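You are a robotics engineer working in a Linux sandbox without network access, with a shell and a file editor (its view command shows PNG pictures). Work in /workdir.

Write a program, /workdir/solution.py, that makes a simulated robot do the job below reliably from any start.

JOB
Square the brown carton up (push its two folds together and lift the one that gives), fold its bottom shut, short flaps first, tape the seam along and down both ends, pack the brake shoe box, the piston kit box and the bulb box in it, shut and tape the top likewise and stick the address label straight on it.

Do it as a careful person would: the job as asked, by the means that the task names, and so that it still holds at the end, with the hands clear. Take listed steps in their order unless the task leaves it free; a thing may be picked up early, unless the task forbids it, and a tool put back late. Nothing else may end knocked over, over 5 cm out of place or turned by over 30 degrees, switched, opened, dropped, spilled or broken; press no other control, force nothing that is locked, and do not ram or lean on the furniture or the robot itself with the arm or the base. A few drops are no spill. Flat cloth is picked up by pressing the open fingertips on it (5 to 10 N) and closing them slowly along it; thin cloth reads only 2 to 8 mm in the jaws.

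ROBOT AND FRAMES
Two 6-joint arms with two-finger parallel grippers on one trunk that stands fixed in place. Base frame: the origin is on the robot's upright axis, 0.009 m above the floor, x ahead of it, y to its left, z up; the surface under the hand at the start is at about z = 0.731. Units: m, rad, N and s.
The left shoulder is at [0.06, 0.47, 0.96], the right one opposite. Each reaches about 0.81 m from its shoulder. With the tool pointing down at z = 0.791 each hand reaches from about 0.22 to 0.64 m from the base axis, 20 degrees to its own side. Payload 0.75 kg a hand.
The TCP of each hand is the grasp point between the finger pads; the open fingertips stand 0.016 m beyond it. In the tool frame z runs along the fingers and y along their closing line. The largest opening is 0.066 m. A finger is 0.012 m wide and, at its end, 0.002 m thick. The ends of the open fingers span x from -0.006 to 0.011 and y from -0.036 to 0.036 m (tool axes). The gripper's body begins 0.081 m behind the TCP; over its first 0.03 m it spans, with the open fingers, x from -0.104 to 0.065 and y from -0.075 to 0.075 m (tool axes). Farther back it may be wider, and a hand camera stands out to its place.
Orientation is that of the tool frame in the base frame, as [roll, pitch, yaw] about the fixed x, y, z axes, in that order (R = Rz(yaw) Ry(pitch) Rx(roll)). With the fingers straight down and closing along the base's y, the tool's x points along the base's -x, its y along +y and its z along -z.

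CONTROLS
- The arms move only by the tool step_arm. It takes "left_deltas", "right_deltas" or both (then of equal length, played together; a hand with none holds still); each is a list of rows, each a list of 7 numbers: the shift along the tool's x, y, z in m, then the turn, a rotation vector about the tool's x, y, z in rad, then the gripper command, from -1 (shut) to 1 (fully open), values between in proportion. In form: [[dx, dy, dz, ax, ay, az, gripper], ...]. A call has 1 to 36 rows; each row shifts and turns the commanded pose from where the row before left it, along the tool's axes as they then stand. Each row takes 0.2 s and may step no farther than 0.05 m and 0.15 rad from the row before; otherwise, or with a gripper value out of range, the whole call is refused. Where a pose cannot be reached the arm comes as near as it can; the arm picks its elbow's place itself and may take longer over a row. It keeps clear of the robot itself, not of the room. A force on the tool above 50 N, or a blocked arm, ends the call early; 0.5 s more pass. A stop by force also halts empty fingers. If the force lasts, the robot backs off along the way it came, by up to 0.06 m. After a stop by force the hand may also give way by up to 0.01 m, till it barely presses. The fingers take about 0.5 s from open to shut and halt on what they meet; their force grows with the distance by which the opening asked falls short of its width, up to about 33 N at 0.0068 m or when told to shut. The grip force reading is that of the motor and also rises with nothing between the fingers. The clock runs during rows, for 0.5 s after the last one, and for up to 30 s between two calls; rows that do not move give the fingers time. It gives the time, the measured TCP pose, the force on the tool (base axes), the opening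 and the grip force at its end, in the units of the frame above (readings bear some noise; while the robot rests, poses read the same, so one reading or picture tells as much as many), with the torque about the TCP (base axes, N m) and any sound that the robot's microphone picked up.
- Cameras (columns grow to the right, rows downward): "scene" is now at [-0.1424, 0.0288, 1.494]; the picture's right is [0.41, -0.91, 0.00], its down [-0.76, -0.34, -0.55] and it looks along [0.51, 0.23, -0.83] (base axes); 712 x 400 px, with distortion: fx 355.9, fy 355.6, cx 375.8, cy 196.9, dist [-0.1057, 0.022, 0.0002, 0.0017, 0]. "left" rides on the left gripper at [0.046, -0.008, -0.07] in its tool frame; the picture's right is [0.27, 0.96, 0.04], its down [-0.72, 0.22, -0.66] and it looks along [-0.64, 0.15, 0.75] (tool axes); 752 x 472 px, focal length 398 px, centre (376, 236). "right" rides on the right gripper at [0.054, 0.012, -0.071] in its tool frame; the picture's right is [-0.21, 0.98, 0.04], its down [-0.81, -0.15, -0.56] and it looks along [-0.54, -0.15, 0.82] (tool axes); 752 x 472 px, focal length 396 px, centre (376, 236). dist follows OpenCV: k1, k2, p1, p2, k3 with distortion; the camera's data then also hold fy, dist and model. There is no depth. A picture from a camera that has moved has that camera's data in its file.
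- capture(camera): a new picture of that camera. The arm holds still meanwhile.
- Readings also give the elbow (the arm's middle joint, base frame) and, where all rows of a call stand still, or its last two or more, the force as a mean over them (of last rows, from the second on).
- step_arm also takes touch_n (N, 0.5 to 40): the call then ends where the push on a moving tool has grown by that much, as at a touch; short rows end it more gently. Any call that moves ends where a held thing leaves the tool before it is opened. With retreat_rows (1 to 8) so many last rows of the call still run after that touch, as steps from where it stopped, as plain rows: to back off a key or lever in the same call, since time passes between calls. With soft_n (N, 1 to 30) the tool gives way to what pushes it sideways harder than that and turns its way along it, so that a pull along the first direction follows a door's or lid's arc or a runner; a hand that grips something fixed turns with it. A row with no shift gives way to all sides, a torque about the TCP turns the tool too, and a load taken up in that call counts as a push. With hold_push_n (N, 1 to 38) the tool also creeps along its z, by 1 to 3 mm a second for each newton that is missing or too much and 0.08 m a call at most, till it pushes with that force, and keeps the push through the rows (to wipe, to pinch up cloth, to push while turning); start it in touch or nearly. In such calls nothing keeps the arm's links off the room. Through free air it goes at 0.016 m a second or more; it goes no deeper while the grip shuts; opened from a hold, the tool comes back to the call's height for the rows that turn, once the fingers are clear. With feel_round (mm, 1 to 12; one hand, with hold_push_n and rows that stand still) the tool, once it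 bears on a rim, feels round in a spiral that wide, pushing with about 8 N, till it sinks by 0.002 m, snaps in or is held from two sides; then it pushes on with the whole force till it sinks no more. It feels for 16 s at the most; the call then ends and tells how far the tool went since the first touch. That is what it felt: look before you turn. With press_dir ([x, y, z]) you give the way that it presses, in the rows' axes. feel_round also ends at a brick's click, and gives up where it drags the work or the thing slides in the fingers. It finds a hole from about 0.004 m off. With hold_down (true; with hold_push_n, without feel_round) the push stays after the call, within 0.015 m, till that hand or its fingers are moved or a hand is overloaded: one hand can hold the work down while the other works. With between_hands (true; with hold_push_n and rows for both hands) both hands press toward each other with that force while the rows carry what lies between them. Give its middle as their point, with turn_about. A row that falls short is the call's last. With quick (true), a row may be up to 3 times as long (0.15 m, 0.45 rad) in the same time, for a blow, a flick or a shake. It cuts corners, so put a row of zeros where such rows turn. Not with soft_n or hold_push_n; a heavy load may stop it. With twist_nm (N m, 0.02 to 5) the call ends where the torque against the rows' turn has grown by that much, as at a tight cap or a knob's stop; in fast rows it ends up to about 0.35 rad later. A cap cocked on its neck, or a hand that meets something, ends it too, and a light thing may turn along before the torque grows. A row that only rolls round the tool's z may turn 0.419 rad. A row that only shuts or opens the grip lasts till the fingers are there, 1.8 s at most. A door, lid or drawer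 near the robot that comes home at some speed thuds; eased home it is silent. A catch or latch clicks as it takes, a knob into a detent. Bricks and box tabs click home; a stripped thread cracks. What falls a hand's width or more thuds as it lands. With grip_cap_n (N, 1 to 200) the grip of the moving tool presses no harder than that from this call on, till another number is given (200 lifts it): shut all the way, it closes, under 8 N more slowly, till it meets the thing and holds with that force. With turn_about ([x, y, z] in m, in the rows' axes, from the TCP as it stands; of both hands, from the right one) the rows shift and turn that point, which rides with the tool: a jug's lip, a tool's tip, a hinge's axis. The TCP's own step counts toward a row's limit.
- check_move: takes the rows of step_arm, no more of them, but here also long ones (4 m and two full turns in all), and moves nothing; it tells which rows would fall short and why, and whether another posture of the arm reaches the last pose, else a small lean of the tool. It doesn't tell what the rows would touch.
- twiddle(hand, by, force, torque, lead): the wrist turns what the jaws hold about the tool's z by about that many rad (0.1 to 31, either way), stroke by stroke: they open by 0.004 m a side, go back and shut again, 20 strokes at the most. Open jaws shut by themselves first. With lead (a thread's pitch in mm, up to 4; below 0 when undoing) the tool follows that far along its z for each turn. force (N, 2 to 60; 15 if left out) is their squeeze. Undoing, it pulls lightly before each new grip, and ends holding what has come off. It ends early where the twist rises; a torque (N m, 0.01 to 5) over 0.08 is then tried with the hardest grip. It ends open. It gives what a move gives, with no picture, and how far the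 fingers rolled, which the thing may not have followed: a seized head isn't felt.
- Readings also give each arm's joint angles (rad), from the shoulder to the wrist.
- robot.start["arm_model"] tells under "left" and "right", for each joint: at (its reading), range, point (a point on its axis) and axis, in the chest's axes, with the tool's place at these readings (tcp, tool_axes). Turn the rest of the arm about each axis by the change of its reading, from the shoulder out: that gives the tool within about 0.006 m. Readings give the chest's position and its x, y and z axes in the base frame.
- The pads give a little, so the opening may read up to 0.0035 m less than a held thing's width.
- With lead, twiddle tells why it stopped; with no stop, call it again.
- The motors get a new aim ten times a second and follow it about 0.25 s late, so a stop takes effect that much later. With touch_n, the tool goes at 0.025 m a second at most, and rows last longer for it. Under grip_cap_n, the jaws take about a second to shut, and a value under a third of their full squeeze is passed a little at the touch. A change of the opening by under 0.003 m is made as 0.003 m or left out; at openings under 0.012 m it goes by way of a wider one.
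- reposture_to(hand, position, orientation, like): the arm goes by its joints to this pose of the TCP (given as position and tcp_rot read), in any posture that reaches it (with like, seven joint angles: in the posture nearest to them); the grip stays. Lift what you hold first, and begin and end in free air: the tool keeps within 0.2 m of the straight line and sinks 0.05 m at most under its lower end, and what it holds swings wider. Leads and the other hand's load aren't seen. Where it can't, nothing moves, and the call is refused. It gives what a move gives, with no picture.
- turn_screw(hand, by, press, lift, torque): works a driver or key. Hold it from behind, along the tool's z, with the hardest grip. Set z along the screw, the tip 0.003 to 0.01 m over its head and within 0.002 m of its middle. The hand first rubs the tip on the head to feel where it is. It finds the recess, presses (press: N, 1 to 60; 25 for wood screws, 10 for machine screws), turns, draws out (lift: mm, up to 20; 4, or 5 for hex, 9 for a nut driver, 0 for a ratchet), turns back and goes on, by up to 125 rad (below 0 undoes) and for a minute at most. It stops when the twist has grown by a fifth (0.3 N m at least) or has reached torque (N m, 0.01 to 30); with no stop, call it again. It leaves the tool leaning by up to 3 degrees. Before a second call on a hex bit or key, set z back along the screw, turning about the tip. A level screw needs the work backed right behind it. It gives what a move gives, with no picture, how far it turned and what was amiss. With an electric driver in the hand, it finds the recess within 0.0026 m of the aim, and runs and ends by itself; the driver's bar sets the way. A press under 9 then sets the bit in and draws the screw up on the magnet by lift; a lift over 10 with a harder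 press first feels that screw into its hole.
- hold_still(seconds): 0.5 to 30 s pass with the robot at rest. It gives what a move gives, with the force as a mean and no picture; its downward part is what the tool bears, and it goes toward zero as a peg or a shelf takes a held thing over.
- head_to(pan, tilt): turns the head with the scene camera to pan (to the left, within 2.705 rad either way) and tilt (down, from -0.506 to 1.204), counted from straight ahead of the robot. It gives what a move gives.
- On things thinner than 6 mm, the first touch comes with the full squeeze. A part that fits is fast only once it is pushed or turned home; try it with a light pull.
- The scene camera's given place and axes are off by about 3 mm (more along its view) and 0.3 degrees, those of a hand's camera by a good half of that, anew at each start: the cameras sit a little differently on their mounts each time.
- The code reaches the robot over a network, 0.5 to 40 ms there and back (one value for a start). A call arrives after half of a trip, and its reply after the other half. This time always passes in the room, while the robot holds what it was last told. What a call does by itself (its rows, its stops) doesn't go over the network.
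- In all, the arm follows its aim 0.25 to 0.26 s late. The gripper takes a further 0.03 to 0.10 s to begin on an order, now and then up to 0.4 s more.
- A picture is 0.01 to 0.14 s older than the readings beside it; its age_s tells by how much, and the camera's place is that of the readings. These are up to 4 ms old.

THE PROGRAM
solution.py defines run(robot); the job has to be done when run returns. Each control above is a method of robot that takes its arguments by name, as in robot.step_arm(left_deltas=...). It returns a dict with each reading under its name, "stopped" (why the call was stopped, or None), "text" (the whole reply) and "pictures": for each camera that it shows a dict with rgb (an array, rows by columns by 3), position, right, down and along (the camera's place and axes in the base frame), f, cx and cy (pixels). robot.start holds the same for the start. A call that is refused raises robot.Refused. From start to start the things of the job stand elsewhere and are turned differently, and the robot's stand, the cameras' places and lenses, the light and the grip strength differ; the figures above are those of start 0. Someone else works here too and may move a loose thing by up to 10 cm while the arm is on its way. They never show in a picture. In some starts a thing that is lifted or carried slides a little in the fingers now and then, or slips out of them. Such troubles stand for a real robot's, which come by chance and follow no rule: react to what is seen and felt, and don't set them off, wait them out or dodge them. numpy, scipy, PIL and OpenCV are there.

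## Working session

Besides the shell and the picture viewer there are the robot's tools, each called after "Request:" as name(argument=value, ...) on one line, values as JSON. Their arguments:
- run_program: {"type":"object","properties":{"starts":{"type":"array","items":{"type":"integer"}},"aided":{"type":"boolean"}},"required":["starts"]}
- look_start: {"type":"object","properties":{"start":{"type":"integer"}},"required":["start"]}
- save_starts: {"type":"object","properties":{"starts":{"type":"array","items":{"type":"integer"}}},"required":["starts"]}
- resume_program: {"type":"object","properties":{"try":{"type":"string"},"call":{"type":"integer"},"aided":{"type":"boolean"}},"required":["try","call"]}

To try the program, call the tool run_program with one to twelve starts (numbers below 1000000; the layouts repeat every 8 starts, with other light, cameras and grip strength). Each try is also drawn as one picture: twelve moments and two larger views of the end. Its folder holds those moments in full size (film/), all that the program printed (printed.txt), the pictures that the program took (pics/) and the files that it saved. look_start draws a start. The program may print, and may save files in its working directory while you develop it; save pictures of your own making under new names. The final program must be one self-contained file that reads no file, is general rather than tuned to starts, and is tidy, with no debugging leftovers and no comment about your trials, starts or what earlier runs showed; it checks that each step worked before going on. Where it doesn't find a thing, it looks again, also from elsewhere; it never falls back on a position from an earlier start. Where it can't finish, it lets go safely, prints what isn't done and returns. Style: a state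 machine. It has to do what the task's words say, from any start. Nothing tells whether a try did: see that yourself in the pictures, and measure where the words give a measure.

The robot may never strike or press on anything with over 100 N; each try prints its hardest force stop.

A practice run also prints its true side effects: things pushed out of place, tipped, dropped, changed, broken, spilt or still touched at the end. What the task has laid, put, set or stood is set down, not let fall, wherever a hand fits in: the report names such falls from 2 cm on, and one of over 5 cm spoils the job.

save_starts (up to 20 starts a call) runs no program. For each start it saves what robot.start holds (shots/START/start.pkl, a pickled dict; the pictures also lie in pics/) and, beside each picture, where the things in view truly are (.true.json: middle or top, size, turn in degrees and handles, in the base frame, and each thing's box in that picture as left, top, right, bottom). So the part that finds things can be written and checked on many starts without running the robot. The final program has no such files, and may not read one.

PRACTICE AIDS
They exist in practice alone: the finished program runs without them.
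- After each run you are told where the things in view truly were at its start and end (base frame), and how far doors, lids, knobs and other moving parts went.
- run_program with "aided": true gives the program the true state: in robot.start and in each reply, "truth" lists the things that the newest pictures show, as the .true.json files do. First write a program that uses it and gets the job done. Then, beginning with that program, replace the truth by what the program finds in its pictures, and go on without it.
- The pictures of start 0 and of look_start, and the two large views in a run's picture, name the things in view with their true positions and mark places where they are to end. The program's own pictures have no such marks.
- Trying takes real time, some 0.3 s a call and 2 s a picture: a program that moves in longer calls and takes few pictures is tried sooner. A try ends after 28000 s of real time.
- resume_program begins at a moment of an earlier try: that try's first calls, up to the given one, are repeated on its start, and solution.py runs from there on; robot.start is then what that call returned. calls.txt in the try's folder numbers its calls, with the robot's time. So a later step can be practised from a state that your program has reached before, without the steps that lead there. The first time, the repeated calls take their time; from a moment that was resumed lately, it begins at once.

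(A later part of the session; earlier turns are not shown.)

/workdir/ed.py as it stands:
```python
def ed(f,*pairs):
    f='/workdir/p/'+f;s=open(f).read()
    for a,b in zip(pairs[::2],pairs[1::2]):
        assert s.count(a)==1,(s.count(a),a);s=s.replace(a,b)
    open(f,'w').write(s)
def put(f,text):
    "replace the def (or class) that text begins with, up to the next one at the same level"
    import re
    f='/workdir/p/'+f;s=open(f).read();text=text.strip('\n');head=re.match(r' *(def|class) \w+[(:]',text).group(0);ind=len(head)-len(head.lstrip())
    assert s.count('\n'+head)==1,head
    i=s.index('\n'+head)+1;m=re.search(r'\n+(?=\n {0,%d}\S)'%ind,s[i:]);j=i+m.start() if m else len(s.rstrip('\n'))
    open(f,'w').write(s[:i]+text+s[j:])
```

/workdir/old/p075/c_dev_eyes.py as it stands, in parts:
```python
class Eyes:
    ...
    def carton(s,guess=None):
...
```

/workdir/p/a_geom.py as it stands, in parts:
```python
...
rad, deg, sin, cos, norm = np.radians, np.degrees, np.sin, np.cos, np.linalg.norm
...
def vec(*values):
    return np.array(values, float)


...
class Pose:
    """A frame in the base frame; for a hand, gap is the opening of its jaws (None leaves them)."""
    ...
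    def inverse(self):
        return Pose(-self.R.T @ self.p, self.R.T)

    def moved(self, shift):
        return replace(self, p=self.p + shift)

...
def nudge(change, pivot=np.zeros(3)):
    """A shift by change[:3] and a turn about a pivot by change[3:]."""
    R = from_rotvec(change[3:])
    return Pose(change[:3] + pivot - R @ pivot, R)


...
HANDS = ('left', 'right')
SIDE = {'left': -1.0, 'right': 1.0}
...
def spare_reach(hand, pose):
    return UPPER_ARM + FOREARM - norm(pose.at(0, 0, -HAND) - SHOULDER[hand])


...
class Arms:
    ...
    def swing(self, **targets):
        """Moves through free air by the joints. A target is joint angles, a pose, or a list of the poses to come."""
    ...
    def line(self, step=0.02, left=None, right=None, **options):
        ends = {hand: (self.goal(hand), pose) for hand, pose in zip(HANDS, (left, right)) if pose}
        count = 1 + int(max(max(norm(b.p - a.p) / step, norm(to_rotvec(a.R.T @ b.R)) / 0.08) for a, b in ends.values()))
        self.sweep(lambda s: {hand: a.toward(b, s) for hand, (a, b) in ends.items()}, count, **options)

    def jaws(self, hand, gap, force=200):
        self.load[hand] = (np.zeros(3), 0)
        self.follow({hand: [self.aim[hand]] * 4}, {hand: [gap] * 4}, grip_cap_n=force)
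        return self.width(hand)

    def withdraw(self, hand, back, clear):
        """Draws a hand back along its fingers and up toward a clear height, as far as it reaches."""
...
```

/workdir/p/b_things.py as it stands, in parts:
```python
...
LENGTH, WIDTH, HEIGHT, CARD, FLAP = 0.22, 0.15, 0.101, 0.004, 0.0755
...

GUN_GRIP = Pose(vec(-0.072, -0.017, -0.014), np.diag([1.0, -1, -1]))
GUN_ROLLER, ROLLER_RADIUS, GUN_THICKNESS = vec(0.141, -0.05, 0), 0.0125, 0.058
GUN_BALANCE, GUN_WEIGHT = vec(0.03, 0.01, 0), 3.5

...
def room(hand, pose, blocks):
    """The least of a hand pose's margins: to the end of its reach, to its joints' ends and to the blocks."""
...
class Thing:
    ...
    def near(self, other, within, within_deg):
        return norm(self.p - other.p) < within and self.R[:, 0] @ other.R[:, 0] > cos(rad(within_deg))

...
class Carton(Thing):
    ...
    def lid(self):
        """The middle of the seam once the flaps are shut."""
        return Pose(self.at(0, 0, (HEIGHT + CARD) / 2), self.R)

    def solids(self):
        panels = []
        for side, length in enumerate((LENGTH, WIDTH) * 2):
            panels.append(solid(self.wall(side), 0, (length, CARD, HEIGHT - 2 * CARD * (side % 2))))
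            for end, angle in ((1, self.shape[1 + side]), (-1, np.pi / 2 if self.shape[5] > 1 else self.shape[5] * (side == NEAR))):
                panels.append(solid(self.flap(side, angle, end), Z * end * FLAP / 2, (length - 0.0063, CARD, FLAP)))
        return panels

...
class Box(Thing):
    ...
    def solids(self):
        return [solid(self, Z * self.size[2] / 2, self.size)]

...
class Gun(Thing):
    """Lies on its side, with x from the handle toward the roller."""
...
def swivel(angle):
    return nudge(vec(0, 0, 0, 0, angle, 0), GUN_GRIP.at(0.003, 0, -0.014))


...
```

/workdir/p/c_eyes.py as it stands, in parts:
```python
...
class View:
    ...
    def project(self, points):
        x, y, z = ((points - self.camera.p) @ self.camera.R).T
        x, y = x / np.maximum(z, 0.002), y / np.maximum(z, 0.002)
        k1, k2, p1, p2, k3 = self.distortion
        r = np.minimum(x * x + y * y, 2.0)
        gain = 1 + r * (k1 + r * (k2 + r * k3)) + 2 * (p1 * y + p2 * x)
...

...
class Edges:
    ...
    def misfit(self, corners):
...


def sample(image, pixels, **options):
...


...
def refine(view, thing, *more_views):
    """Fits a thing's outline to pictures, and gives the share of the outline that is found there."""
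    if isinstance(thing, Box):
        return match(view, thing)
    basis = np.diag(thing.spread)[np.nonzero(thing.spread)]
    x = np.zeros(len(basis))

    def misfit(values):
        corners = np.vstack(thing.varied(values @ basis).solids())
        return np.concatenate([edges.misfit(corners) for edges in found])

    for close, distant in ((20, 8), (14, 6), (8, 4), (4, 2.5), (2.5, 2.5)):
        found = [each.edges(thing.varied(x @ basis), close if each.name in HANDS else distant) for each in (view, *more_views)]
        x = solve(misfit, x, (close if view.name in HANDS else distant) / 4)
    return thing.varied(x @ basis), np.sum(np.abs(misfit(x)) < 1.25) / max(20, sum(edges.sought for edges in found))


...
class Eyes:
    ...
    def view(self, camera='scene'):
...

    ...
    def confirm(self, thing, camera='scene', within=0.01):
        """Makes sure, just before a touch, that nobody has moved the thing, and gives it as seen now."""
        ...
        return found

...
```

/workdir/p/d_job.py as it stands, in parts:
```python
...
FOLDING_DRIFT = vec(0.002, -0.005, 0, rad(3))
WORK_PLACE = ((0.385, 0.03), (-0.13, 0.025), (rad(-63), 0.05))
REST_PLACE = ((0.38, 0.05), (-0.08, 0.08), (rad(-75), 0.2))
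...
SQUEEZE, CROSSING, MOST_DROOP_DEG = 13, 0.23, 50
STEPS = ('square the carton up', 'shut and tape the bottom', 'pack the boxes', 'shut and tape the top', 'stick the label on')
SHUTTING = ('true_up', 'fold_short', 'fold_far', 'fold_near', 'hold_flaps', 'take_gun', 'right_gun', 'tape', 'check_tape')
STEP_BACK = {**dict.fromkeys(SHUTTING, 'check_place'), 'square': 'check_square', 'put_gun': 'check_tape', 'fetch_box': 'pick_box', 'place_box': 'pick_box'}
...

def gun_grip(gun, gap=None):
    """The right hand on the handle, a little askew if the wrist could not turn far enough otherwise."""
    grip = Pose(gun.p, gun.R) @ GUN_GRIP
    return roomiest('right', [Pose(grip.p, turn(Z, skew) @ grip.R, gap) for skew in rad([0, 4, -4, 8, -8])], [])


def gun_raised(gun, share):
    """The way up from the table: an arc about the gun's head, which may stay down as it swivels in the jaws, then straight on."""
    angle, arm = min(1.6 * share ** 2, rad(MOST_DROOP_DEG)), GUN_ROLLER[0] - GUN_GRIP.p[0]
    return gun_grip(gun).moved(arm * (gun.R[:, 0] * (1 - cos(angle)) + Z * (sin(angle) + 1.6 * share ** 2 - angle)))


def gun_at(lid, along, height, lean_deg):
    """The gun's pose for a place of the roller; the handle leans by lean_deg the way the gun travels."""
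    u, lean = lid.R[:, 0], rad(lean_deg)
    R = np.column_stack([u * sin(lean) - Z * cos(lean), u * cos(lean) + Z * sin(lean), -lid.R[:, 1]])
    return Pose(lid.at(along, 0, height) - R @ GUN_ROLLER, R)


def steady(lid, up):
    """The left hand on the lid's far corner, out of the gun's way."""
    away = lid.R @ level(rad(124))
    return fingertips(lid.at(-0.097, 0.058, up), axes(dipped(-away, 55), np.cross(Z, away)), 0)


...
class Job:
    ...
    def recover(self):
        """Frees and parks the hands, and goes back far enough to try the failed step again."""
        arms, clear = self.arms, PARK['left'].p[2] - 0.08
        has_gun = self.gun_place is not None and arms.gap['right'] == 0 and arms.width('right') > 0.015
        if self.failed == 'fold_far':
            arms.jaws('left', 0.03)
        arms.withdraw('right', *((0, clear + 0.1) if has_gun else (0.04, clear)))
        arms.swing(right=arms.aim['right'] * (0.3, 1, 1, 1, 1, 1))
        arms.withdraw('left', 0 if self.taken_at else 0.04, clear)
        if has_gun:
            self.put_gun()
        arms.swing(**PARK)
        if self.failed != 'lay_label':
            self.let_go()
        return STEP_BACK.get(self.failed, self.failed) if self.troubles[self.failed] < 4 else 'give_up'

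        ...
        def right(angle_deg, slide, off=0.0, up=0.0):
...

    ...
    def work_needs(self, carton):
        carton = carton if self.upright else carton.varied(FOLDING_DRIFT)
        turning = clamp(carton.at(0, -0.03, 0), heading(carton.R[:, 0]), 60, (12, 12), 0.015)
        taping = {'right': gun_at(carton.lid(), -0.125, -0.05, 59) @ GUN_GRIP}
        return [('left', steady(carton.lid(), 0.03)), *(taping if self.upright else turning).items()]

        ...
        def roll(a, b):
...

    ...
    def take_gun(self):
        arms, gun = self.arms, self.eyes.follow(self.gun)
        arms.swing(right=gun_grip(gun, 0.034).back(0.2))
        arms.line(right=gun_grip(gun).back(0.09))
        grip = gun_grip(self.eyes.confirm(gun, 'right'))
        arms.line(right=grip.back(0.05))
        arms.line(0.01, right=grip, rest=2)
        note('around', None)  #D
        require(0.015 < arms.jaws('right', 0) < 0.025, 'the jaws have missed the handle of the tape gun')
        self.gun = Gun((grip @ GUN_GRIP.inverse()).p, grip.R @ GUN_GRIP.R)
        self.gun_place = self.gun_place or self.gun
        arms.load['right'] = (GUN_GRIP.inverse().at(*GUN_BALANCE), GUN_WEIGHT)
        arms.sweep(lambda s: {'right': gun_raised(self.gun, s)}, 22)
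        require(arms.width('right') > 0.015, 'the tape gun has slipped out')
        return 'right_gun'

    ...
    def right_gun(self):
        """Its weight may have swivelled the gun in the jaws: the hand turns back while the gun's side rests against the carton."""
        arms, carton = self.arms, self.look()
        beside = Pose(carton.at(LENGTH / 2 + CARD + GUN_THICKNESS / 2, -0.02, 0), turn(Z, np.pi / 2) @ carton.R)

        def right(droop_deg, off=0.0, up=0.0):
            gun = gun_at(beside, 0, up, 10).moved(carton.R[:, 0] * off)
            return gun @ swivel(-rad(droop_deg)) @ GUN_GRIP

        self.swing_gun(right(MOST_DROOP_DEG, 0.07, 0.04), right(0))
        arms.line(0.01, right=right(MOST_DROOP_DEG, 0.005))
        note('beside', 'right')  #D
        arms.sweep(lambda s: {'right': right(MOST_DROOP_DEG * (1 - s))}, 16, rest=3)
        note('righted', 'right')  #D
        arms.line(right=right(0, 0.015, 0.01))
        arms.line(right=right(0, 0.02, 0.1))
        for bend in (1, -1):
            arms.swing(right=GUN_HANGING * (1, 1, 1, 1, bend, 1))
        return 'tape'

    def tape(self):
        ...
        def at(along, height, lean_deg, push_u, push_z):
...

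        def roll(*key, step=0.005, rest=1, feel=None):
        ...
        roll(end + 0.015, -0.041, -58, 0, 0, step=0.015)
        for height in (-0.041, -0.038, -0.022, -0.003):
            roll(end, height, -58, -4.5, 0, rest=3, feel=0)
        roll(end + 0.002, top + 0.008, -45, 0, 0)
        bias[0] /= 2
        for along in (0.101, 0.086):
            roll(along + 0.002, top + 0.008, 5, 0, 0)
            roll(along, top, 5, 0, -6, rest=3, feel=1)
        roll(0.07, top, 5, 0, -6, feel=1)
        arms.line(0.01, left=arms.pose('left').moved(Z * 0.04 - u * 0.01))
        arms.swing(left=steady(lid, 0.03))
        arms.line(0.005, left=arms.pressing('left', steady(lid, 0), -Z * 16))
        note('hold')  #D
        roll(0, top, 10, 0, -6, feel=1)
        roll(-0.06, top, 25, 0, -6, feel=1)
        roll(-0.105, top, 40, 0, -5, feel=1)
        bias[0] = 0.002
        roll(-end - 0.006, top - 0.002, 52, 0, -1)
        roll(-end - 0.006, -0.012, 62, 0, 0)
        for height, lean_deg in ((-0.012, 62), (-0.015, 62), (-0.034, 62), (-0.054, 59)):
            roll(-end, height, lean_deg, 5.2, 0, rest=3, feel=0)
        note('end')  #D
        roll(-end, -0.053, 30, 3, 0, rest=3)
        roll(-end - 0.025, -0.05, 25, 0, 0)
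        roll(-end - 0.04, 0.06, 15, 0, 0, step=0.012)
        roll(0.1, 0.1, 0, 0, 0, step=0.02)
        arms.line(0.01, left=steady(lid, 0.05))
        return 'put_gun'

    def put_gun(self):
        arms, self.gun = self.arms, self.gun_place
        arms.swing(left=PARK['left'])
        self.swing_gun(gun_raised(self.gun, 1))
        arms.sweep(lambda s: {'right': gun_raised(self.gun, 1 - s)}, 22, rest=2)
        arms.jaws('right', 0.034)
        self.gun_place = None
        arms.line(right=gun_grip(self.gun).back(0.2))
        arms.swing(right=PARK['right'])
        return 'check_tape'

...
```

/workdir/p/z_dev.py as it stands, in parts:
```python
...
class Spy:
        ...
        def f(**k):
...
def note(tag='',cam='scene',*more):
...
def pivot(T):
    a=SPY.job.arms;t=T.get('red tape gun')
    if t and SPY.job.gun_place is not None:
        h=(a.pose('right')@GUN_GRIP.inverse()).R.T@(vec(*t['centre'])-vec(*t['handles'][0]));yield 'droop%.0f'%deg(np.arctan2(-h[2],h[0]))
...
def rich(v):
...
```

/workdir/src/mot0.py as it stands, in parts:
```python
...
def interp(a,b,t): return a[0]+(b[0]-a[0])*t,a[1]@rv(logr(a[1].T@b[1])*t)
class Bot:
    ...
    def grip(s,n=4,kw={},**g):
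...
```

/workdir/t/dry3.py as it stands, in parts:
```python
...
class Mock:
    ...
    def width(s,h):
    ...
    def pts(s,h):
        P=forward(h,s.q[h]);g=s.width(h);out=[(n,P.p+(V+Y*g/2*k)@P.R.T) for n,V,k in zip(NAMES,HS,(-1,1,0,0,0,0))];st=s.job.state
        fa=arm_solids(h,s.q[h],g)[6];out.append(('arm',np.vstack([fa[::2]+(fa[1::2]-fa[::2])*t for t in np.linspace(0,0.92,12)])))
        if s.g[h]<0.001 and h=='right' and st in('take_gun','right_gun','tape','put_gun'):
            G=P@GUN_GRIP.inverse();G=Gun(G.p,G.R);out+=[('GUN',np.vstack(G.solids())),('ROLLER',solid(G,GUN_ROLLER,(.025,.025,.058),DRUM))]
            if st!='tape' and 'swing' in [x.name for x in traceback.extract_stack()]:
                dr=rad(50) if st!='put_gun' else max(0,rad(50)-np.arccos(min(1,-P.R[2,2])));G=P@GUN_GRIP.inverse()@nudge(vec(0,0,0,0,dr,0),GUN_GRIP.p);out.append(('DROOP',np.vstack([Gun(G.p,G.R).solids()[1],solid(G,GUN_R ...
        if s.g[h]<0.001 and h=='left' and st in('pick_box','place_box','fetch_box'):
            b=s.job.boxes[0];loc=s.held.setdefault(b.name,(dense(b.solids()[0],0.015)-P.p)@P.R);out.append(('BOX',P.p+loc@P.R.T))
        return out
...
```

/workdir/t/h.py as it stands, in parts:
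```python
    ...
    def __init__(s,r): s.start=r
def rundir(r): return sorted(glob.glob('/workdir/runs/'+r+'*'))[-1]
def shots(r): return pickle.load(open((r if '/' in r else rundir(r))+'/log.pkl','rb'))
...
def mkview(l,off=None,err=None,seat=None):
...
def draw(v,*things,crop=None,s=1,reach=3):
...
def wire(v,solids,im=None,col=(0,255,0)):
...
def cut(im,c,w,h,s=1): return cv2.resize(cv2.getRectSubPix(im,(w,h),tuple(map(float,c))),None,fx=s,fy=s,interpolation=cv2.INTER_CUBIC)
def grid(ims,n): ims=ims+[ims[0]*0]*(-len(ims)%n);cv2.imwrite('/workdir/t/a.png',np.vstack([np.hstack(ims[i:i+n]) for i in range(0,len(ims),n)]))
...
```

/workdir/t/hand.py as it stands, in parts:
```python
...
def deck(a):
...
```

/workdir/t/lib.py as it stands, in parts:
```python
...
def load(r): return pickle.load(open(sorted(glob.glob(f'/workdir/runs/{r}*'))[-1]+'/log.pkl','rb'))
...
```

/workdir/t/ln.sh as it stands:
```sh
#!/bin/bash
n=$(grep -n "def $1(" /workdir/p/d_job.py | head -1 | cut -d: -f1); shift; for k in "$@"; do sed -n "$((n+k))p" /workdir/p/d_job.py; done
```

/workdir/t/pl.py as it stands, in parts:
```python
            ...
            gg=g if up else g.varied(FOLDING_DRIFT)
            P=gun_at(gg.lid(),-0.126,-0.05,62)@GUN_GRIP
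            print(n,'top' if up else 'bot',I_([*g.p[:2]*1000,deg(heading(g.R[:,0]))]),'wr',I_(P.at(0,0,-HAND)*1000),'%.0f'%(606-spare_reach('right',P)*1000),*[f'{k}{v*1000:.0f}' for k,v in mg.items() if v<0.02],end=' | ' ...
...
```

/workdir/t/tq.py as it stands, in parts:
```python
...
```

```bash
cd /workdir && python3 t/tq.py 103 106 102_start28 | cut -c1-150; grep -h -E "roll|  tape " runs/103*/log.txt runs/102_start28/log.txt | cut -c1-380
```

```text
103
   (142,-17,-1)L-30 F(5,10,-6) T-0.07 q6 0.01 w21.7 g32 | (117,-15,-58)L-58 F(-4,-6,1) T-0.26 q6 0.18 w21.7 g33
   (105,-15,-61)L-58 F(10,7,-12) T-0.52 q6 0.62 w21.7 g33 | (105,-18,-60)L-57 F(3,-2,-12) T-0.56 q6 0.60 w21.7 g33
   (105,-18,-46)L-57 F(4,0,-14) T-0.60 q6 0.84 w21.7 g33 | (104,-18,-25)L-57 F(4,-1,-13) T-0.59 q6 0.66 w22.0 g33
   (110,-16,-3)L-45 F(2,0,-13) T-0.20 q6 0.14 w21.7 g33 | (105,-13,-9)L5 F(4,-8,-5) T0.06 q6 -0.36 w21.7 g33
   (105,-11,-10)L5 F(2,1,9) T0.03 q6 -0.07 w21.7 g32 | (91,-14,-4)L5 F(-1,2,-9) T0.14 q6 -0.02 w21.7 g33
   (90,-17,-11)L5 F(2,1,5) T0.07 q6 -0.18 w21.7 g33 | (76,-15,-10)L5 F(5,-7,1) T0.00 q6 0.07 w21.7 g33
   (10,-15,-9)L11 F(6,-5,2) T-0.03 q6 0.28 w21.7 g33 | (-43,-17,-7)L25 F(8,-5,0) T-0.16 q6 0.47 w21.7 g33
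   (-86,-17,-3)L40 F(10,-6,1) T-0.30 q6 0.43 w21.7 g33 | (-112,-16,-3)L51 F(13,-7,-5) T0.33 q6 -0.22 w21.7 g33
   (-108,-16,-17)L62 F(13,-7,-2) T0.39 q6 -0.15 w21.7 g33 | (-99,-15,-25)L63 F(-19,8,-7) T0.72 q6 -0.64 w22.0 g33
   (-97,-16,-28)L63 F(-18,7,-8) T0.71 q6 -0.62 w22.3 g33 | (-97,-16,-41)L62 F(-5,1,0) T0.67 q6 -0.67 w22.3 g33
   (-96,-15,-62)L59 F(-5,1,-1) T0.67 q6 -0.83 w22.6 g33 | (-110,-15,-69)L30 F(-16,6,-3) T0.69 q6 -0.68 w22.6 g33
   (-134,-14,-68)L25 F(11,-5,-4) T0.11 q6 -0.09 w21.7 g32 | (-151,-14,32)L16 F(-2,0,-9) T0.12 q6 0.02 w21.7 g33
   (109,-15,77)L-0 F(-3,9,-2) T0.12 q6 -0.18 w21.7 g33
106
   (155,-2,32)L-30 F(3,10,-4) T-0.10 q6 -0.13 w18.6 g33 | (142,0,-43)L-58 F(-5,-8,0) T-0.35 q6 0.16 w18.6 g33
   (129,-1,-41)L-57 F(10,8,-10) T-0.65 q6 0.48 w18.6 g33 | (128,-3,-42)L-57 F(3,0,-11) T-0.69 q6 0.64 w18.6 g32
   (127,-4,-28)L-57 F(4,-1,-11) T-0.77 q6 0.64 w18.9 g33 | (128,-4,-7)L-57 F(3,-1,-13) T-0.75 q6 0.71 w18.9 g33
   (131,-2,21)L-45 F(0,1,-13) T-0.21 q6 -0.06 w18.6 g33 | (103,1,20)L5 F(3,-9,-6) T0.07 q6 -0.07 w18.3 g33
   (103,3,17)L5 F(1,3,10) T0.17 q6 -0.00 w18.3 g33 | (88,-1,27)L5 F(0,1,-10) T0.05 q6 0.17 w18.3 g32
   (88,-5,17)L5 F(1,1,6) T0.20 q6 -0.03 w18.3 g33 | (75,0,18)L6 F(5,-7,0) T0.02 q6 -0.07 w18.3 g33
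   (4,-2,18)L10 F(7,-6,1) T-0.11 q6 0.39 w18.3 g33 | (-54,-2,18)L26 F(10,-6,1) T-0.39 q6 0.67 w18.3 g33
   (-100,-3,17)L41 F(12,-6,0) T-0.45 q6 0.92 w18.3 g33 | (-133,-2,9)L51 F(15,-8,-6) T0.40 q6 -0.12 w18.3 g33
   (-133,-3,-8)L62 F(16,-8,-3) T0.52 q6 -0.09 w18.3 g32 | (-120,-1,-1)L63 F(-21,8,-7) T0.94 q6 -0.54 w19.5 g33
   (-117,-1,-6)L62 F(-22,8,-6) T0.94 q6 -0.66 w19.8 g33 | (-116,-2,-29)L62 F(-5,1,1) T0.96 q6 -0.80 w20.1 g33
   (-114,-1,-47)L59 F(-19,8,-7) T0.94 q6 -0.71 w20.5 g32 | (-115,0,-38)L30 F(-16,5,-3) T0.65 q6 -0.47 w20.5 g33
   (-140,-2,-48)L25 F(9,-6,-3) T0.20 q6 0.02 w18.6 g33 | (-154,-1,65)L15 F(-1,0,-10) T0.14 q6 0.02 w18.3 g33
   (116,-2,107)L0 F(-3,10,-1) T0.09 q6 0.38 w18.3 g33
102_start28
   (144,-16,-3)L-30 F(3,9,-6) T-0.03 q6 0.21 w21.8 g34 | (120,-15,-62)L-52 F(0,2,1) T-0.21 q6 0.34 w21.8 g34
   (104,-17,-62)L-52 F(11,6,-10) T-0.58 q6 0.67 w21.8 g33 | (104,-17,-47)L-51 F(5,0,-14) T-0.79 q6 0.90 w21.8 g33
   (104,-15,-26)L-51 F(7,0,-10) T-0.81 q6 0.84 w21.8 g33 | (99,-15,-1)L-37 F(2,0,-10) T-0.15 q6 0.11 w21.8 g33
   (96,-15,-7)L-26 F(2,1,-10) T-0.11 q6 -0.14 w21.8 g33 | (101,-13,-13)L-21 F(5,6,3) T0.18 q6 -0.37 w21.8 g33
   (65,-14,-13)L-15 F(3,1,-5) T0.28 q6 -0.68 w21.8 g33 | (7,-13,-14)L8 F(5,-5,2) T-0.02 q6 -0.05 w21.8 g33
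   (-46,-14,-12)L25 F(6,-4,3) T-0.19 q6 0.27 w21.8 g33 | (-86,-15,-8)L40 F(9,-5,0) T-0.34 q6 0.44 w21.8 g33
   (-112,-16,-15)L50 F(11,-6,-4) T0.25 q6 -0.35 w21.8 g33 | (-105,-12,-26)L61 F(12,-7,-2) T0.37 q6 -0.36 w21.8 g34
   (-100,-14,-31)L62 F(-17,7,-6) T0.81 q6 -0.83 w21.8 g33 | (-99,-13,-47)L62 F(-2,-2,0) T0.78 q6 -0.91 w21.8 g32
   (-99,-14,-70)L59 F(-15,6,-6) T0.95 q6 -1.02 w21.8 g33 | (-108,-14,-76)L36 F(-14,6,-6) T0.62 q6 -0.68 w21.8 g33
   (-136,-16,-83)L26 F(-6,5,-9) T0.12 q6 -0.15 w21.8 g33 | (-157,-13,29)L15 F(-2,-1,-9) T0.13 q6 -0.19 w21.8 g33
   (103,-13,73)L0 F(-4,9,-3) T0.14 q6 -0.01 w21.8 g33
  roll 142,-41>0,0,-2 126,-41>3,0,-5r 126,-38>3,-3,-7 126,-22>2,-3,-9r 126,-3>2,-3,-7 128,20>2,-1,-4 103,20>0,2,-1 101,12>2,4,6r 88,20>1,1,3 86,12>2,-2,5r 70,12>4,0,6r 0,12>5,0,6rr -60,12>6,-2,6rr -105,12>2,-2,6rr -132,10>-1,-1,4 -132,-12>1,-1,9 -126,-12>4,-1,-1 -126,-15>5,-1,0 -126,-34>6,-1,7 -126,-54>8,0,6 -126,-53>3,-1,8 -152,-50>7,1,7 -166,60>9,0,-1 100,100>9,1,5s
  tape 48,48,48,48,49,49,49,49,49,49,49,49,48,48,48,48,48,48,48,48,49,49,49,49,50,50,50,50,50,51,50,51,50,50,51
  tape 101,101,100,100,100
  tape 58,59,57,57,59
  roll 142,-41>0,0,-3 126,-41>0,-3,-3r 126,-22>-1,-2,-8r 126,-2>-1,-1,-6r 124,20>-8,-1,1 110,19>-2,0,-1 103,12>9,1,1r 70,12>2,0,2r 0,12>3,1,1rr -60,12>3,1,1rr -105,12>1,0,1r -130,10>-3,-1,-7 -130,-15>1,2,2 -126,-16>2,0,-2r -126,-36>3,2,2 -126,-54>3,0,-2r -126,-53>2,0,0s -152,-50>3,-1,-8 -166,60>2,2,-4 100,100>3,1,1
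  tape 47,47,48,48,48,47,48,47,47,47,47,48,47,48,48,47,47,47,47,47,47,47,47,47,47,47,47,47,47,47,47,47,47,47,47,47
  tape 59,58,57,58,57
  tape 63,63,64,63,64
  roll 142,-41>1,0,-2 126,-41>0,-2,-3r 126,-22>-2,-5,-9r 126,-2>-2,-5,-10r 124,20>-9,-2,-3 110,19>-4,-2,-2 103,12>-4,0,0r 70,12>1,-1,0r 0,12>2,0,0rr -60,12>1,-1,1rr -105,12>-3,-2,1r -130,10>-5,-4,-7 -130,-15>0,1,3 -126,-16>3,1,2r -126,-36>4,1,3r -126,-54>4,-1,5rsr -126,-53>3,-1,-1rs -152,-50>5,-2,-5 -166,60>3,1,-4 100,100>2,-1,-1
  tape 47,47,47,47,48,47,47,47,47,47,47,47,47,47,46,47,47,47,47,48,47,47,47,47,47,47,47,48,48,48,48,47,47,47,47,48
  tape 61,61,60,60,61
  tape 62,61,60,60,60
```

```bash
cd /workdir; cat > t/x.py <<'EOF'
exec(open('/workdir/t/h.py').read())
L=shots('106');l=L[1];v=mkview(l);g=rich(l['found']);g0=rich(l['guess'])
im=wire(v,g.solids());im=wire(v,g0.solids(),im,(255,0,0))
for x in(-0.044,-0.06,-0.072):
    for z in(0.016,-0.029): cv2.circle(im,tuple(np.int32(v.project(g.at(x,-0.028,z)))),2,(0,255,255),-1)
l=L[4];v=mkview(l);grid([im,v.raw[...,::-1]],2)
EOF
python3 t/x.py
```

```text
(no output)
```

View /workdir/t/a.png

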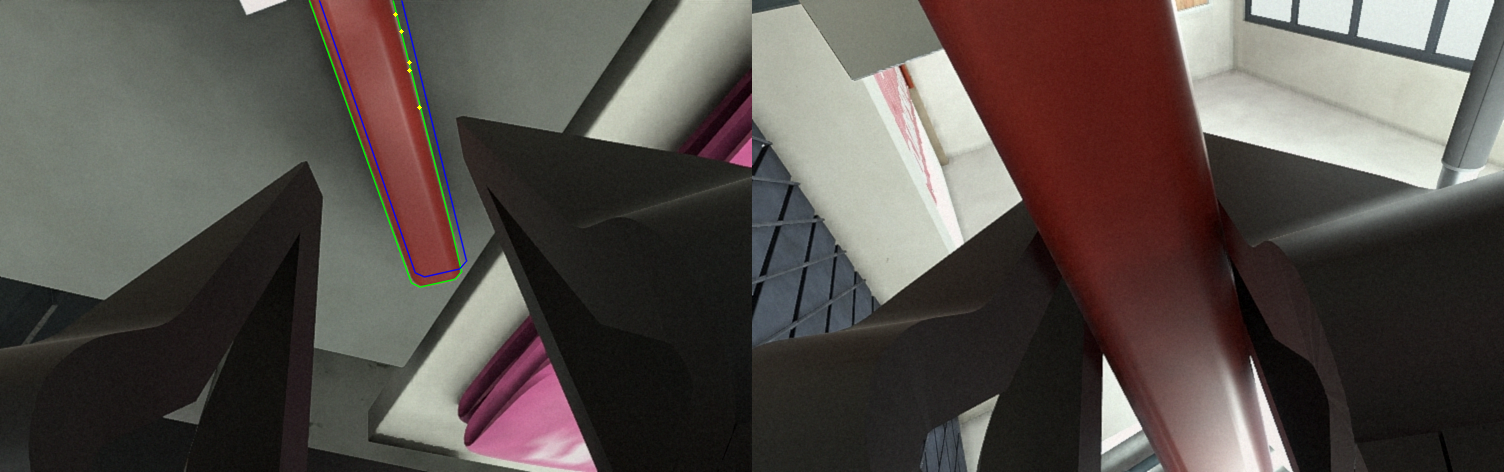

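```bash
cd /workdir && cat > t/ends.py <<'EOF'
exec(open('/workdir/t/h.py').read())
# tape length on the end walls in check_tape's hand views
ims=[]
for r in sys.argv[1:]:
  for d in sorted(glob.glob('/workdir/runs/'+r+'*')):
    out=[]
    for l in shots(d):
        if l['tag']=='check_tape' and l['cam']!='scene':
            v=mkview(l);lid=rich(l['job'])['carton'].lid();e=lid.at(SIDE[l['cam']]*(LENGTH/2+CARD),0,0)
            P=e-Z*np.arange(0,0.09,0.001)[:,None,None]+np.linspace(-.05,.05,21)[:,None]*lid.R[:,1];px=v.project(P.reshape(-1,3))
            r_,b=(sample(v.rgb[...,k],px,order=1).reshape(-1,21) for k in(0,2));p=b/(r_+1);s=np.median(p[:,8:13],1)/np.median(p[:,np.r_[:3,-3:0]],1)
            out.append(f"{l['cam'][0]}{np.max(np.flatnonzero(s<0.8),initial=0)}");ims.append(cut(v.raw[...,::-1].copy(),v.project(e-Z*0.03),370,300))
    print(d.split('/')[-1],*out)
if ims: grid(ims[:8],4)
EOF
python3 t/ends.py 102 101 100 099 2>&1 | tail -22; grep -h -o -E "\-126,-5[0-9]>[-0-9,!a-z]* -126,-5[0-9]>[-0-9,!a-z]*" runs/10[012]*/log.txt runs/099*/log.txt
```

```text
102_start25
102_start27
102_start28 l58 r58 l89 r89
102_start29
101_start20 l61 r57
101_start23
101_start24 l0 r58 l0 r59
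101_start25
100_start20
100_start23
100_start24 l0 r0
100_start25 l0 r61 l39 r61
099_start20
099_start23
099_start24
099_start25
099_start26
-126,-54>15,12,62! -126,-53>39,9,28!
-126,-54>12,1,4! -126,-53>7,-1,4!
-126,-54>11,1,-4! -126,-53>5,1,4!
-126,-54>14,0,-2! -126,-53>8,-1,6!
-126,-54>13,-2,0 -126,-53>10,0,5
-126,-54>2,1,6 -126,-53>1,0,3
-126,-54>3,0,-2r -126,-53>2,0,0s
-126,-54>4,-1,5rsr -126,-53>3,-1,-1rs
```

View /workdir/t/a.png

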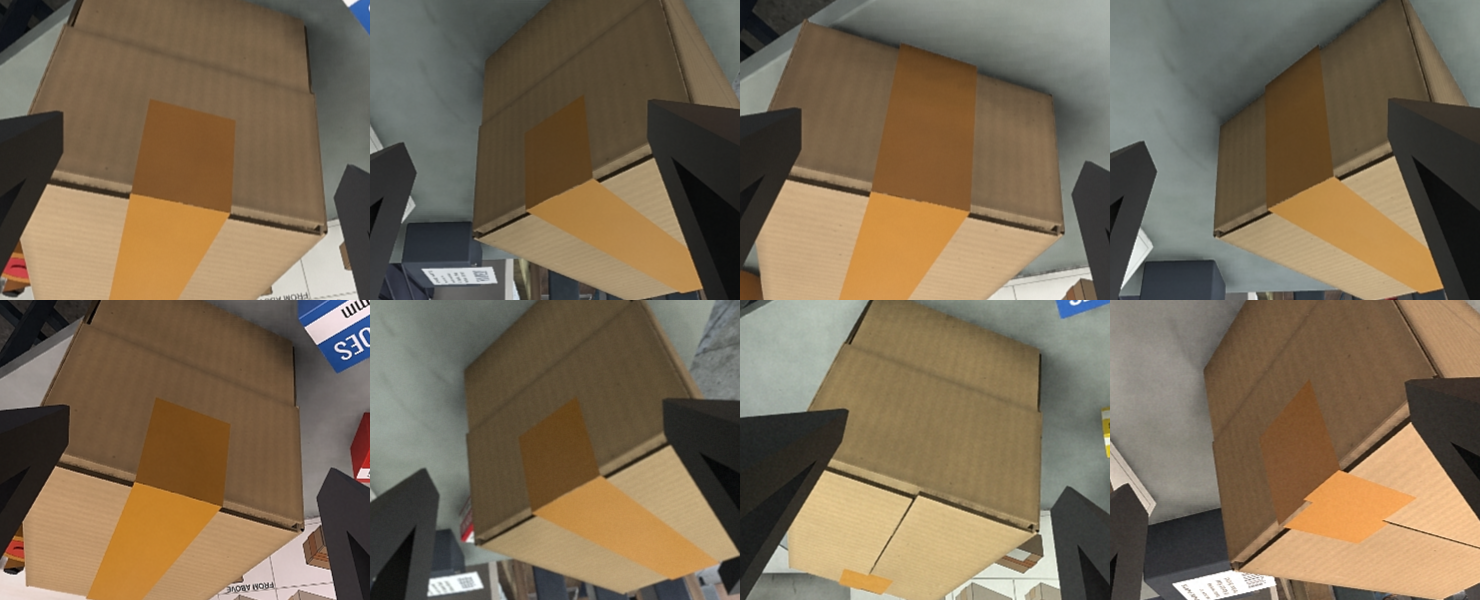

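```bash
cd /workdir && grep -A14 "take_label" runs/102_start28/log.txt | cut -c1-200 | head -30; cat > t/x.py <<'EOF'
exec(open('/workdir/t/h.py').read())
L=shots('102_start28');ims=[]
for i in (163,164):
    l=L[i];v=mkview(l);f=rich(l['found']);print(l['cam'],l['tag']);im=wire(v,rich(l['guess']).solids(),draw(v,f),(255,0,0))
    ims.append(im if l['cam']!='scene' else cut(im,v.project(f.p),188,118,4))
grid(ims,2)
EOF
python3 t/x.py
```

```text
== 35 take_label call 535 t=999
  [162] look carto(408,-88,797,-64) by(0,0,0) 90,90,91,108,90,90 1.00 l(329,349,1121) lag(1,1,-1) F(-1,-1,-8) w66 r(329,-349,1121) lag(1,-1,-1) F(1,0,-4) w66 | sq90 tb90 tf90 tl90 tr90 add(685,166,820
  [163] look label(684,159,820,-14) by(0,0,0) 0 1.00 | sq90 tb90 tf90 tl90 tr90 add(685,166,820)-104/0
  [164] look label(689,159,820,-15) by(6,0,-1) 0 0.53 l(583,209,929) lag(1,0,-1) F(-13,6,-1) w66 | sq90 tb90 tf90 tl90 tr90 add(685,166,820)-104/0
  [165] TROUBLE the label is not to be seen as it should stand | sq90 tb90 tf90 tl90 tr90 add(685,166,820)-104/0
== 36 recover call 540 t=1002
== 37 take_label call 549 t=1018
  [166] look carto(408,-88,797,-64) by(0,0,0) 89,90,91,110,90,90 1.00 l(329,350,1122) lag(1,0,-2) F(7,-4,4) w66 r(330,-351,1120) lag(0,1,0) F(4,2,2) w66 | sq90 tb90 tf90 tl90 tr90 add(685,166,820)-104
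  [167] look label(684,159,820,-14) by(0,0,0) 0 1.00 | sq90 tb90 tf90 tl90 tr90 add(685,166,820)-104/0
  [168] look label(689,159,820,-15) by(6,0,-1) 0 0.53 l(585,210,929) lag(-1,-2,-1) F(-13,6,-1) w66 | sq90 tb90 tf90 tl90 tr90 add(685,166,820)-104/0
  [169] TROUBLE the label is not to be seen as it should stand | sq90 tb90 tf90 tl90 tr90 add(685,166,820)-104/0
== 38 recover call 554 t=1021
scene look label
left look label
```

View /workdir/t/a.png

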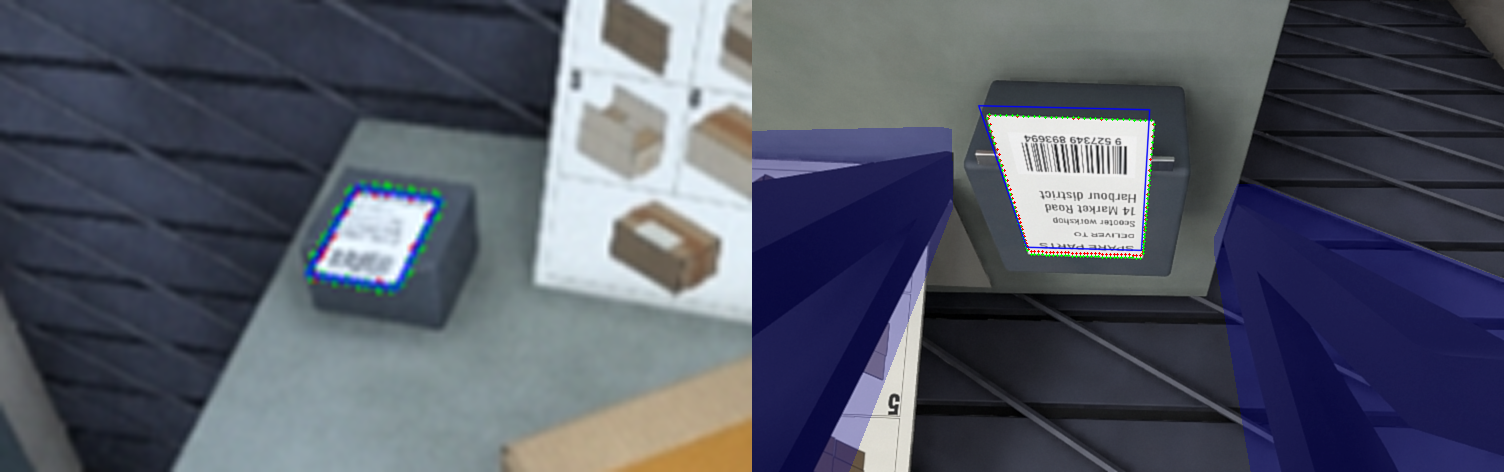

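```bash
cd /workdir && python3 - <<'EOF'
from ed import *
ed('b_things.py',"GUN_GRIP = Pose(vec(-0.072, -0.017, -0.014), np.diag([1.0, -1, -1]))",
"""GUN_PIVOT, GUN_PICK = vec(-0.069, -0.017, 0), Pose(vec(-0.072, -0.017, -0.014), np.diag([1.0, -1, -1]))
GUN_GRIP = nudge(vec(-0.004, 0, 0, 0, rad(15), 0), GUN_PIVOT) @ GUN_PICK""","GUN_GRIP.at(0.003, 0, -0.014)","GUN_PIVOT","vec(0.03, 0.01, 0), 3.5","vec(0.035, 0.01, 0), 3.5")
ed('c_eyes.py',"np.sum(np.abs(misfit(x)) < 1.25) /","np.sum(np.abs(misfit(x)) < (2.5 if view.name in HANDS else 1.25)) /","(4, 2.5), (2.5, 2.5))","(4, 2.5), (4, 2.5))")
ed('d_job.py','''def gun_grip(gun, gap=None):''','''def gun_grip(gun, gap=None, hold=GUN_PICK):''',"grip = Pose(gun.p, gun.R) @ GUN_GRIP","grip = Pose(gun.p, gun.R) @ hold",
"def gun_raised(gun, share):","def gun_raised(gun, share, hold):","GUN_ROLLER[0] - GUN_GRIP.p[0]","GUN_ROLLER[0] - GUN_PIVOT[0]","return gun_grip(gun).moved(arm","return gun_grip(gun, None, hold).moved(arm",
"""        self.gun = Gun((grip @ GUN_GRIP.inverse()).p, grip.R @ GUN_GRIP.R)
        self.gun_place = self.gun_place or self.gun
""","""        self.gun = gun
        if not (self.gun_place and gun.near(self.gun_place, 0.03, 15)):
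            self.gun_place = gun
""","        grip = gun_grip(self.eyes.confirm(gun, 'right'))\n","        gun = self.eyes.confirm(gun, 'right', 0.015)\n        grip = gun_grip(gun)\n",
"gun_raised(self.gun, s)}","gun_raised(gun, s, GUN_PICK)}","gun_raised(self.gun, 1))","gun_raised(self.gun, 1, GUN_GRIP))","gun_raised(self.gun, 1 - s)}","gun_raised(self.gun, 1 - s, GUN_GRIP)}",
"        self.gun_place = None\n        arms.line(right=gun_grip(self.gun).back(0.2))","        arms.line(right=gun_grip(self.gun).back(0.2))",
"return gun @ swivel(-rad(droop_deg)) @ GUN_GRIP","return gun @ (swivel(-rad(MOST_DROOP_DEG + 15) * droop) @ GUN_GRIP)","def right(droop_deg, off","def right(droop, off","right(MOST_DROOP_DEG, 0.07, 0.04)","right(1, 0.07, 0.04)","right(MOST_DROOP_DEG, 0.005)","right(1, 0.005)","right(MOST_DROOP_DEG * (1 - s))}, 16","right(1 - s)}, 20",
"""        has_gun = self.gun_place is not None and arms.gap['right'] == 0 and arms.width('right') > 0.015
        if self.failed == 'fold_far':
            arms.jaws('left', 0.03)
        arms.withdraw('right', *((0, clear + 0.1) if has_gun else (0.04, clear)))
        arms.swing(right=arms.aim['right'] * (0.3, 1, 1, 1, 1, 1))
        arms.withdraw('left', 0 if self.taken_at else 0.04, clear)
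        if has_gun:
            self.put_gun()
""","""        has_gun = arms.load['right'][1] and arms.width('right') > 0.015
        if self.failed in ('fold_far', 'fold_near'):
            arms.jaws('left', 0.03)
        ways_out = [('right', 0.04, clear), ('left', 0 if self.taken_at else 0.04, clear)]
        for hand, back, height in [('left', 0.04, clear), ('right', 0, clear + 0.12)] if has_gun else ways_out:
            arms.withdraw(hand, back, height)
            arms.swing(**{hand: arms.aim[hand] * (0.3, 1, 1, 1, 1, 1)})
        if has_gun:
            self.put_gun()
""",
"""        roll(0.07, top, 5, 0, -6, feel=1)""","""        roll(0.07, top, 5, 0, -8, feel=1)""",
"""        roll(0, top, 10, 0, -6, feel=1)
        roll(-0.06, top, 25, 0, -6, feel=1)
        roll(-0.105, top, 40, 0, -5, feel=1)
        bias[0] = 0.002
        roll(-end - 0.006, top - 0.002, 52, 0, -1)
        roll(-end - 0.006, -0.012, 62, 0, 0)
        for height, lean_deg in ((-0.012, 62), (-0.015, 62), (-0.034, 62), (-0.054, 59)):
            roll(-end, height, lean_deg, 5.2, 0, rest=3, feel=0)
""","""        for along, lean_deg in ((0, 10), (-0.06, 20), (-0.103, 30)):
            roll(along, top, lean_deg, 0, -9, feel=1)
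        bias[:] = bias[1] * vec(1, 0.3)
        lean_deg = steepest_lean(lid)
        roll(-end - 0.006, top, 50, 0, -1)
        roll(-end - 0.006, -0.013, lean_deg, 0, 0)
        for height in (-0.013, -0.016, -0.033, -0.051):
            roll(-end, height, lean_deg, 5.5, 0, rest=3, feel=0)
""","roll(-end, -0.053, 30, 3, 0, rest=3)","roll(-end, -0.051, 30, 3, 0, rest=3)",
"def steady(lid, up):",'''def steepest_lean(lid):
    """The farther the handle leans at the left end, the less the roller's push pries the jaws open."""
    def margin(lean_deg):
        pose = gun_at(lid, -LENGTH / 2 - CARD - ROLLER_RADIUS, -0.048, lean_deg) @ GUN_GRIP
        return min(0.008, room('right', pose, []), spare_reach('right', pose) - 0.05)
    return max(range(78, 58, -3), key=margin)


def steady(lid, up):''',"gun_at(carton.lid(), -0.125, -0.05, 59)","gun_at(carton.lid(), -0.125, -0.048, 68)","note('end')","note('end', 'scene', lean_deg)")
ed('z_dev.py',"if t and SPY.job.gun_place is not None:","if t and a.load['right'][1]:")
EOF
sed -i 's/^GUN_GRIP.p.*//; s/P=gun_at(gg.lid(),-0.126,-0.05,62)/LL=steepest_lean(gg.lid());P=gun_at(gg.lid(),-0.126,-0.05,LL)/; s/,.wr.,/,LL,"wr",/; s/for place in (.*/for place in [WORK_PLACE if up else STAND_PLACE]:/' t/pl.py; sed -i 's/^        print()/    print()/' t/pl.py
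sed -i "s/dr=rad(50) if st!='put_gun' else max(0,rad(50)-np.arccos(min(1,-P.R\[2,2\])));G=P@GUN_GRIP.inverse()@nudge(vec(0,0,0,0,dr,0),GUN_GRIP.p)/dr=rad(63) if st!='put_gun' and 'swing_gun' in [x.name for x in traceback.extract_stack()] else max(0,rad(50)-np.arcsin(-G.R[2,0]));G=P@GUN_GRIP.inverse()@swivel(dr)/; s/G=P@GUN_GRIP.inverse();G=Gun/G=P@(GUN_PICK if st=='take_gun' else GUN_GRIP).inverse();G=Gun/" t/dry3.py
OPENBLAS_NUM_THREADS=1 python3 t/pl.py;  OPENBLAS_NUM_THREADS=1 python3 t/dry3.py -t 6 -s take_gun,right_gun,tape,put_gun | grep -v -E "^  (take|put)_gun.?: r.f-table[-0-9@ ]*$" | cut -c1-200
```

```text
0 bot 400,-100,-69 69 wr 126,69,951 544 l112 | 0 top 395,-122,-66 60 wr 126,38,899 516 r10 | 
1 bot 380,-108,-69 78 wr 101,72,944 544 l115 | 1 top 415,-155,-60 66 wr 126,-13,902 465 gun7 l011 r13 | 
2 bot 410,-100,-66 78 wr 122,66,929 541 l110 | 2 top 395,-122,-66 63 wr 124,43,894 522 r12 | 
3 bot 370,-142,-69 78 wr 91,39,929 511 l014 l14 r218 | 3 top 385,-105,-66 60 wr 116,55,901 531 r1-6 | 
4 bot 390,-100,-69 72 wr 115,74,957 546 l120 | 4 top 405,-113,-66 69 wr 129,61,891 540 r114 | 
5 bot 390,-100,-69 72 wr 115,74,959 546 | 5 top 405,-105,-66 66 wr 131,65,901 543 r114 | 
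6 bot 400,-100,-69 69 wr 126,69,955 544 l019 l115 | 6 top 405,-113,-66 66 wr 131,56,889 536 r14 | 
7 bot 380,-100,-69 72 wr 105,74,945 546 l16 r214 | 7 top 405,-113,-66 63 wr 134,52,894 531 r12 | 
L0 t=953 views 18 (400,-100,-69) (413,-80,-75) (317,-60,-80) (395,-122,-66)
  rub_label^: l.reach -1@6
L1 t=951 views 20 (380,-108,-69) (380,-80,-86) (333,-40,-100) (415,-155,-60)
  square: r.reach 4@55
  hold_flaps^: l.reach -2@10
  right_gun^: r.q5 2@15
  tape^: l.reach 5@52
  rub_label: the left hand cannot reach that far [5]
L2 t=976 views 18 (410,-100,-66) (397,-80,-86) (367,-20,-90) (395,-122,-66)
  rub_label^: l.reach -1@6
L3 t=965 views 20 (370,-142,-69) (397,-53,-86) (350,-40,-100) (385,-105,-66)
  square: r.reach 4@55
  right_gun: r.q5 5@15
  put_gun: r.q5 6@5, r.f-table -2@4
  put_gun^: r.q5 6@5, r.f-table -2@4
L4 t=970 views 16 (390,-108,-66) (380,-80,-86) (300,-60,-90) (405,-113,-66)
  rub_label^: l.reach -0@6
L5 t=995 views 18 (390,-100,-69) (380,-80,-86) (367,-40,-90) (405,-105,-66)
L6 t=979 views 16 (400,-100,-69) (380,-107,-86) (317,-40,-80) (405,-113,-66)
  square: l.reach 4@45
  tape^: r.wrist-deck 6@46
  rub_label^: l.reach 1@6
L7 t=968 views 16 (380,-100,-69) (380,-80,-86) (300,-80,-90) (405,-113,-66)
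  rub_label^: l.reach 1@6/workdir/t/dry3.py:43: RuntimeWarning: invalid value encountered in arcsin
  dr=rad(63) if st!='put_gun' and 'swing_gun' in [x.name for x in traceback.extract_stack()] else max(0,rad(50)-np.arcsin(-G.R[2,0]));G=P@GUN_GRIP.inverse()@swivel(dr);out.append(('DROOP',np.vstack([Gun(G.p,G.R).solids()[1],solid(G,GUN_ROLLER,(.025,.025,.058),DRUM)])))
/workdir/t/dry3.py:43: RuntimeWarning: invalid value encountered in arcsin
  dr=rad(63) if st!='put_gun' and 'swing_gun' in [x.name for x in traceback.extract_stack()] else max(0,rad(50)-np.arcsin(-G.R[2,0]));G=P@GUN_GRIP.inverse()@swivel(dr);out.append(('DROOP',np.vstack([Gun(G.p,G.R).solids()[1],solid(G,GUN_ROLLER,(.025,.025,.058),DRUM)])))
```

```bash
cd /workdir && python3 - <<'EOF'
from ed import *
ed('d_job.py','''def gun_at(lid, along, height, lean_deg):
    """The gun's pose for a place of the roller; the handle leans by lean_deg the way the gun travels."""
''','''def gun_at(lid, along, height, lean_deg):
    """The gun's pose for a place of the roller, leaning the way it travels. At steep leans it also tilts, to keep the wrist off the deck."""
    lid = lid @ nudge(vec(0, 0, 0, -rad(np.interp(lean_deg, [40, 70], [0, 12])), 0, 0), -Z * 0.025)
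''',"-0.125, -0.048, 68)","-0.125, -0.048, 74)","WORK_PLACE = ((0.385, 0.03), (-0.13, 0.025)","WORK_PLACE = ((0.39, 0.03), (-0.115, 0.024)")
EOF
sed -i 's/np.arcsin(-G.R\[2,0\])/np.arcsin(np.clip(-G.R[2,0],-1,1))/' t/dry3.py
OPENBLAS_NUM_THREADS=1 python3 t/pl.py;  OPENBLAS_NUM_THREADS=1 python3 t/dry3.py -t 6 -s shift,fold_short,fold_far,fold_near,hold_flaps,right_gun,tape,take_label,lay_label,rub_label | cut -c1-200
```

```text
0 bot 400,-100,-69 72 wr 123,73,981 547 l112 | 0 top 420,-99,-66 63 wr 147,65,921 544 | 
1 bot 380,-108,-69 78 wr 100,72,982 544 l115 | 1 top 420,-99,-66 63 wr 147,65,938 543 | 
2 bot 410,-100,-66 78 wr 121,66,967 540 l110 | 2 top 420,-99,-66 63 wr 147,65,923 544 | 
3 bot 370,-142,-69 78 wr 90,39,967 510 l014 l14 r218 | 3 top 390,-91,-66 60 wr 119,68,926 542 r1-5 | 
4 bot 390,-100,-69 72 wr 113,73,995 547 l120 | 4 top 420,-99,-66 63 wr 147,65,935 543 | 
5 bot 390,-100,-69 72 wr 113,73,997 547 | 5 top 420,-91,-66 60 wr 149,68,940 546 | 
6 bot 400,-100,-69 69 wr 125,69,992 544 l019 l115 | 6 top 420,-99,-66 63 wr 147,65,925 544 | 
7 bot 380,-100,-69 72 wr 103,73,983 545 l16 r214 | 7 top 420,-99,-66 63 wr 147,65,923 544 | 
L0 t=362 views 18 (400,-100,-69)
  tape: the roller does not find the carton [46]
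L1 t=370 views 20 (380,-108,-69)
  square: r.reach 4@55
  tape: the roller does not find the carton [46]
L2 t=364 views 18 (410,-100,-66)
  tape: the roller does not find the carton [46]
L3 t=367 views 20 (370,-142,-69)
  square: r.reach 4@55
  right_gun: r.q5 5@15
  tape: the roller does not find the carton [46]
L4 t=361 views 16 (390,-108,-66)
  tape: the roller does not find the carton [46]
L5 t=369 views 18 (390,-100,-69)
  tape: the roller does not find the carton [46]
L6 t=364 views 16 (400,-100,-69)
  square: l.reach 4@45
  tape: the roller does not find the carton [46]
L7 t=364 views 16 (380,-100,-69)
  tape: the roller does not find the carton [46]
```

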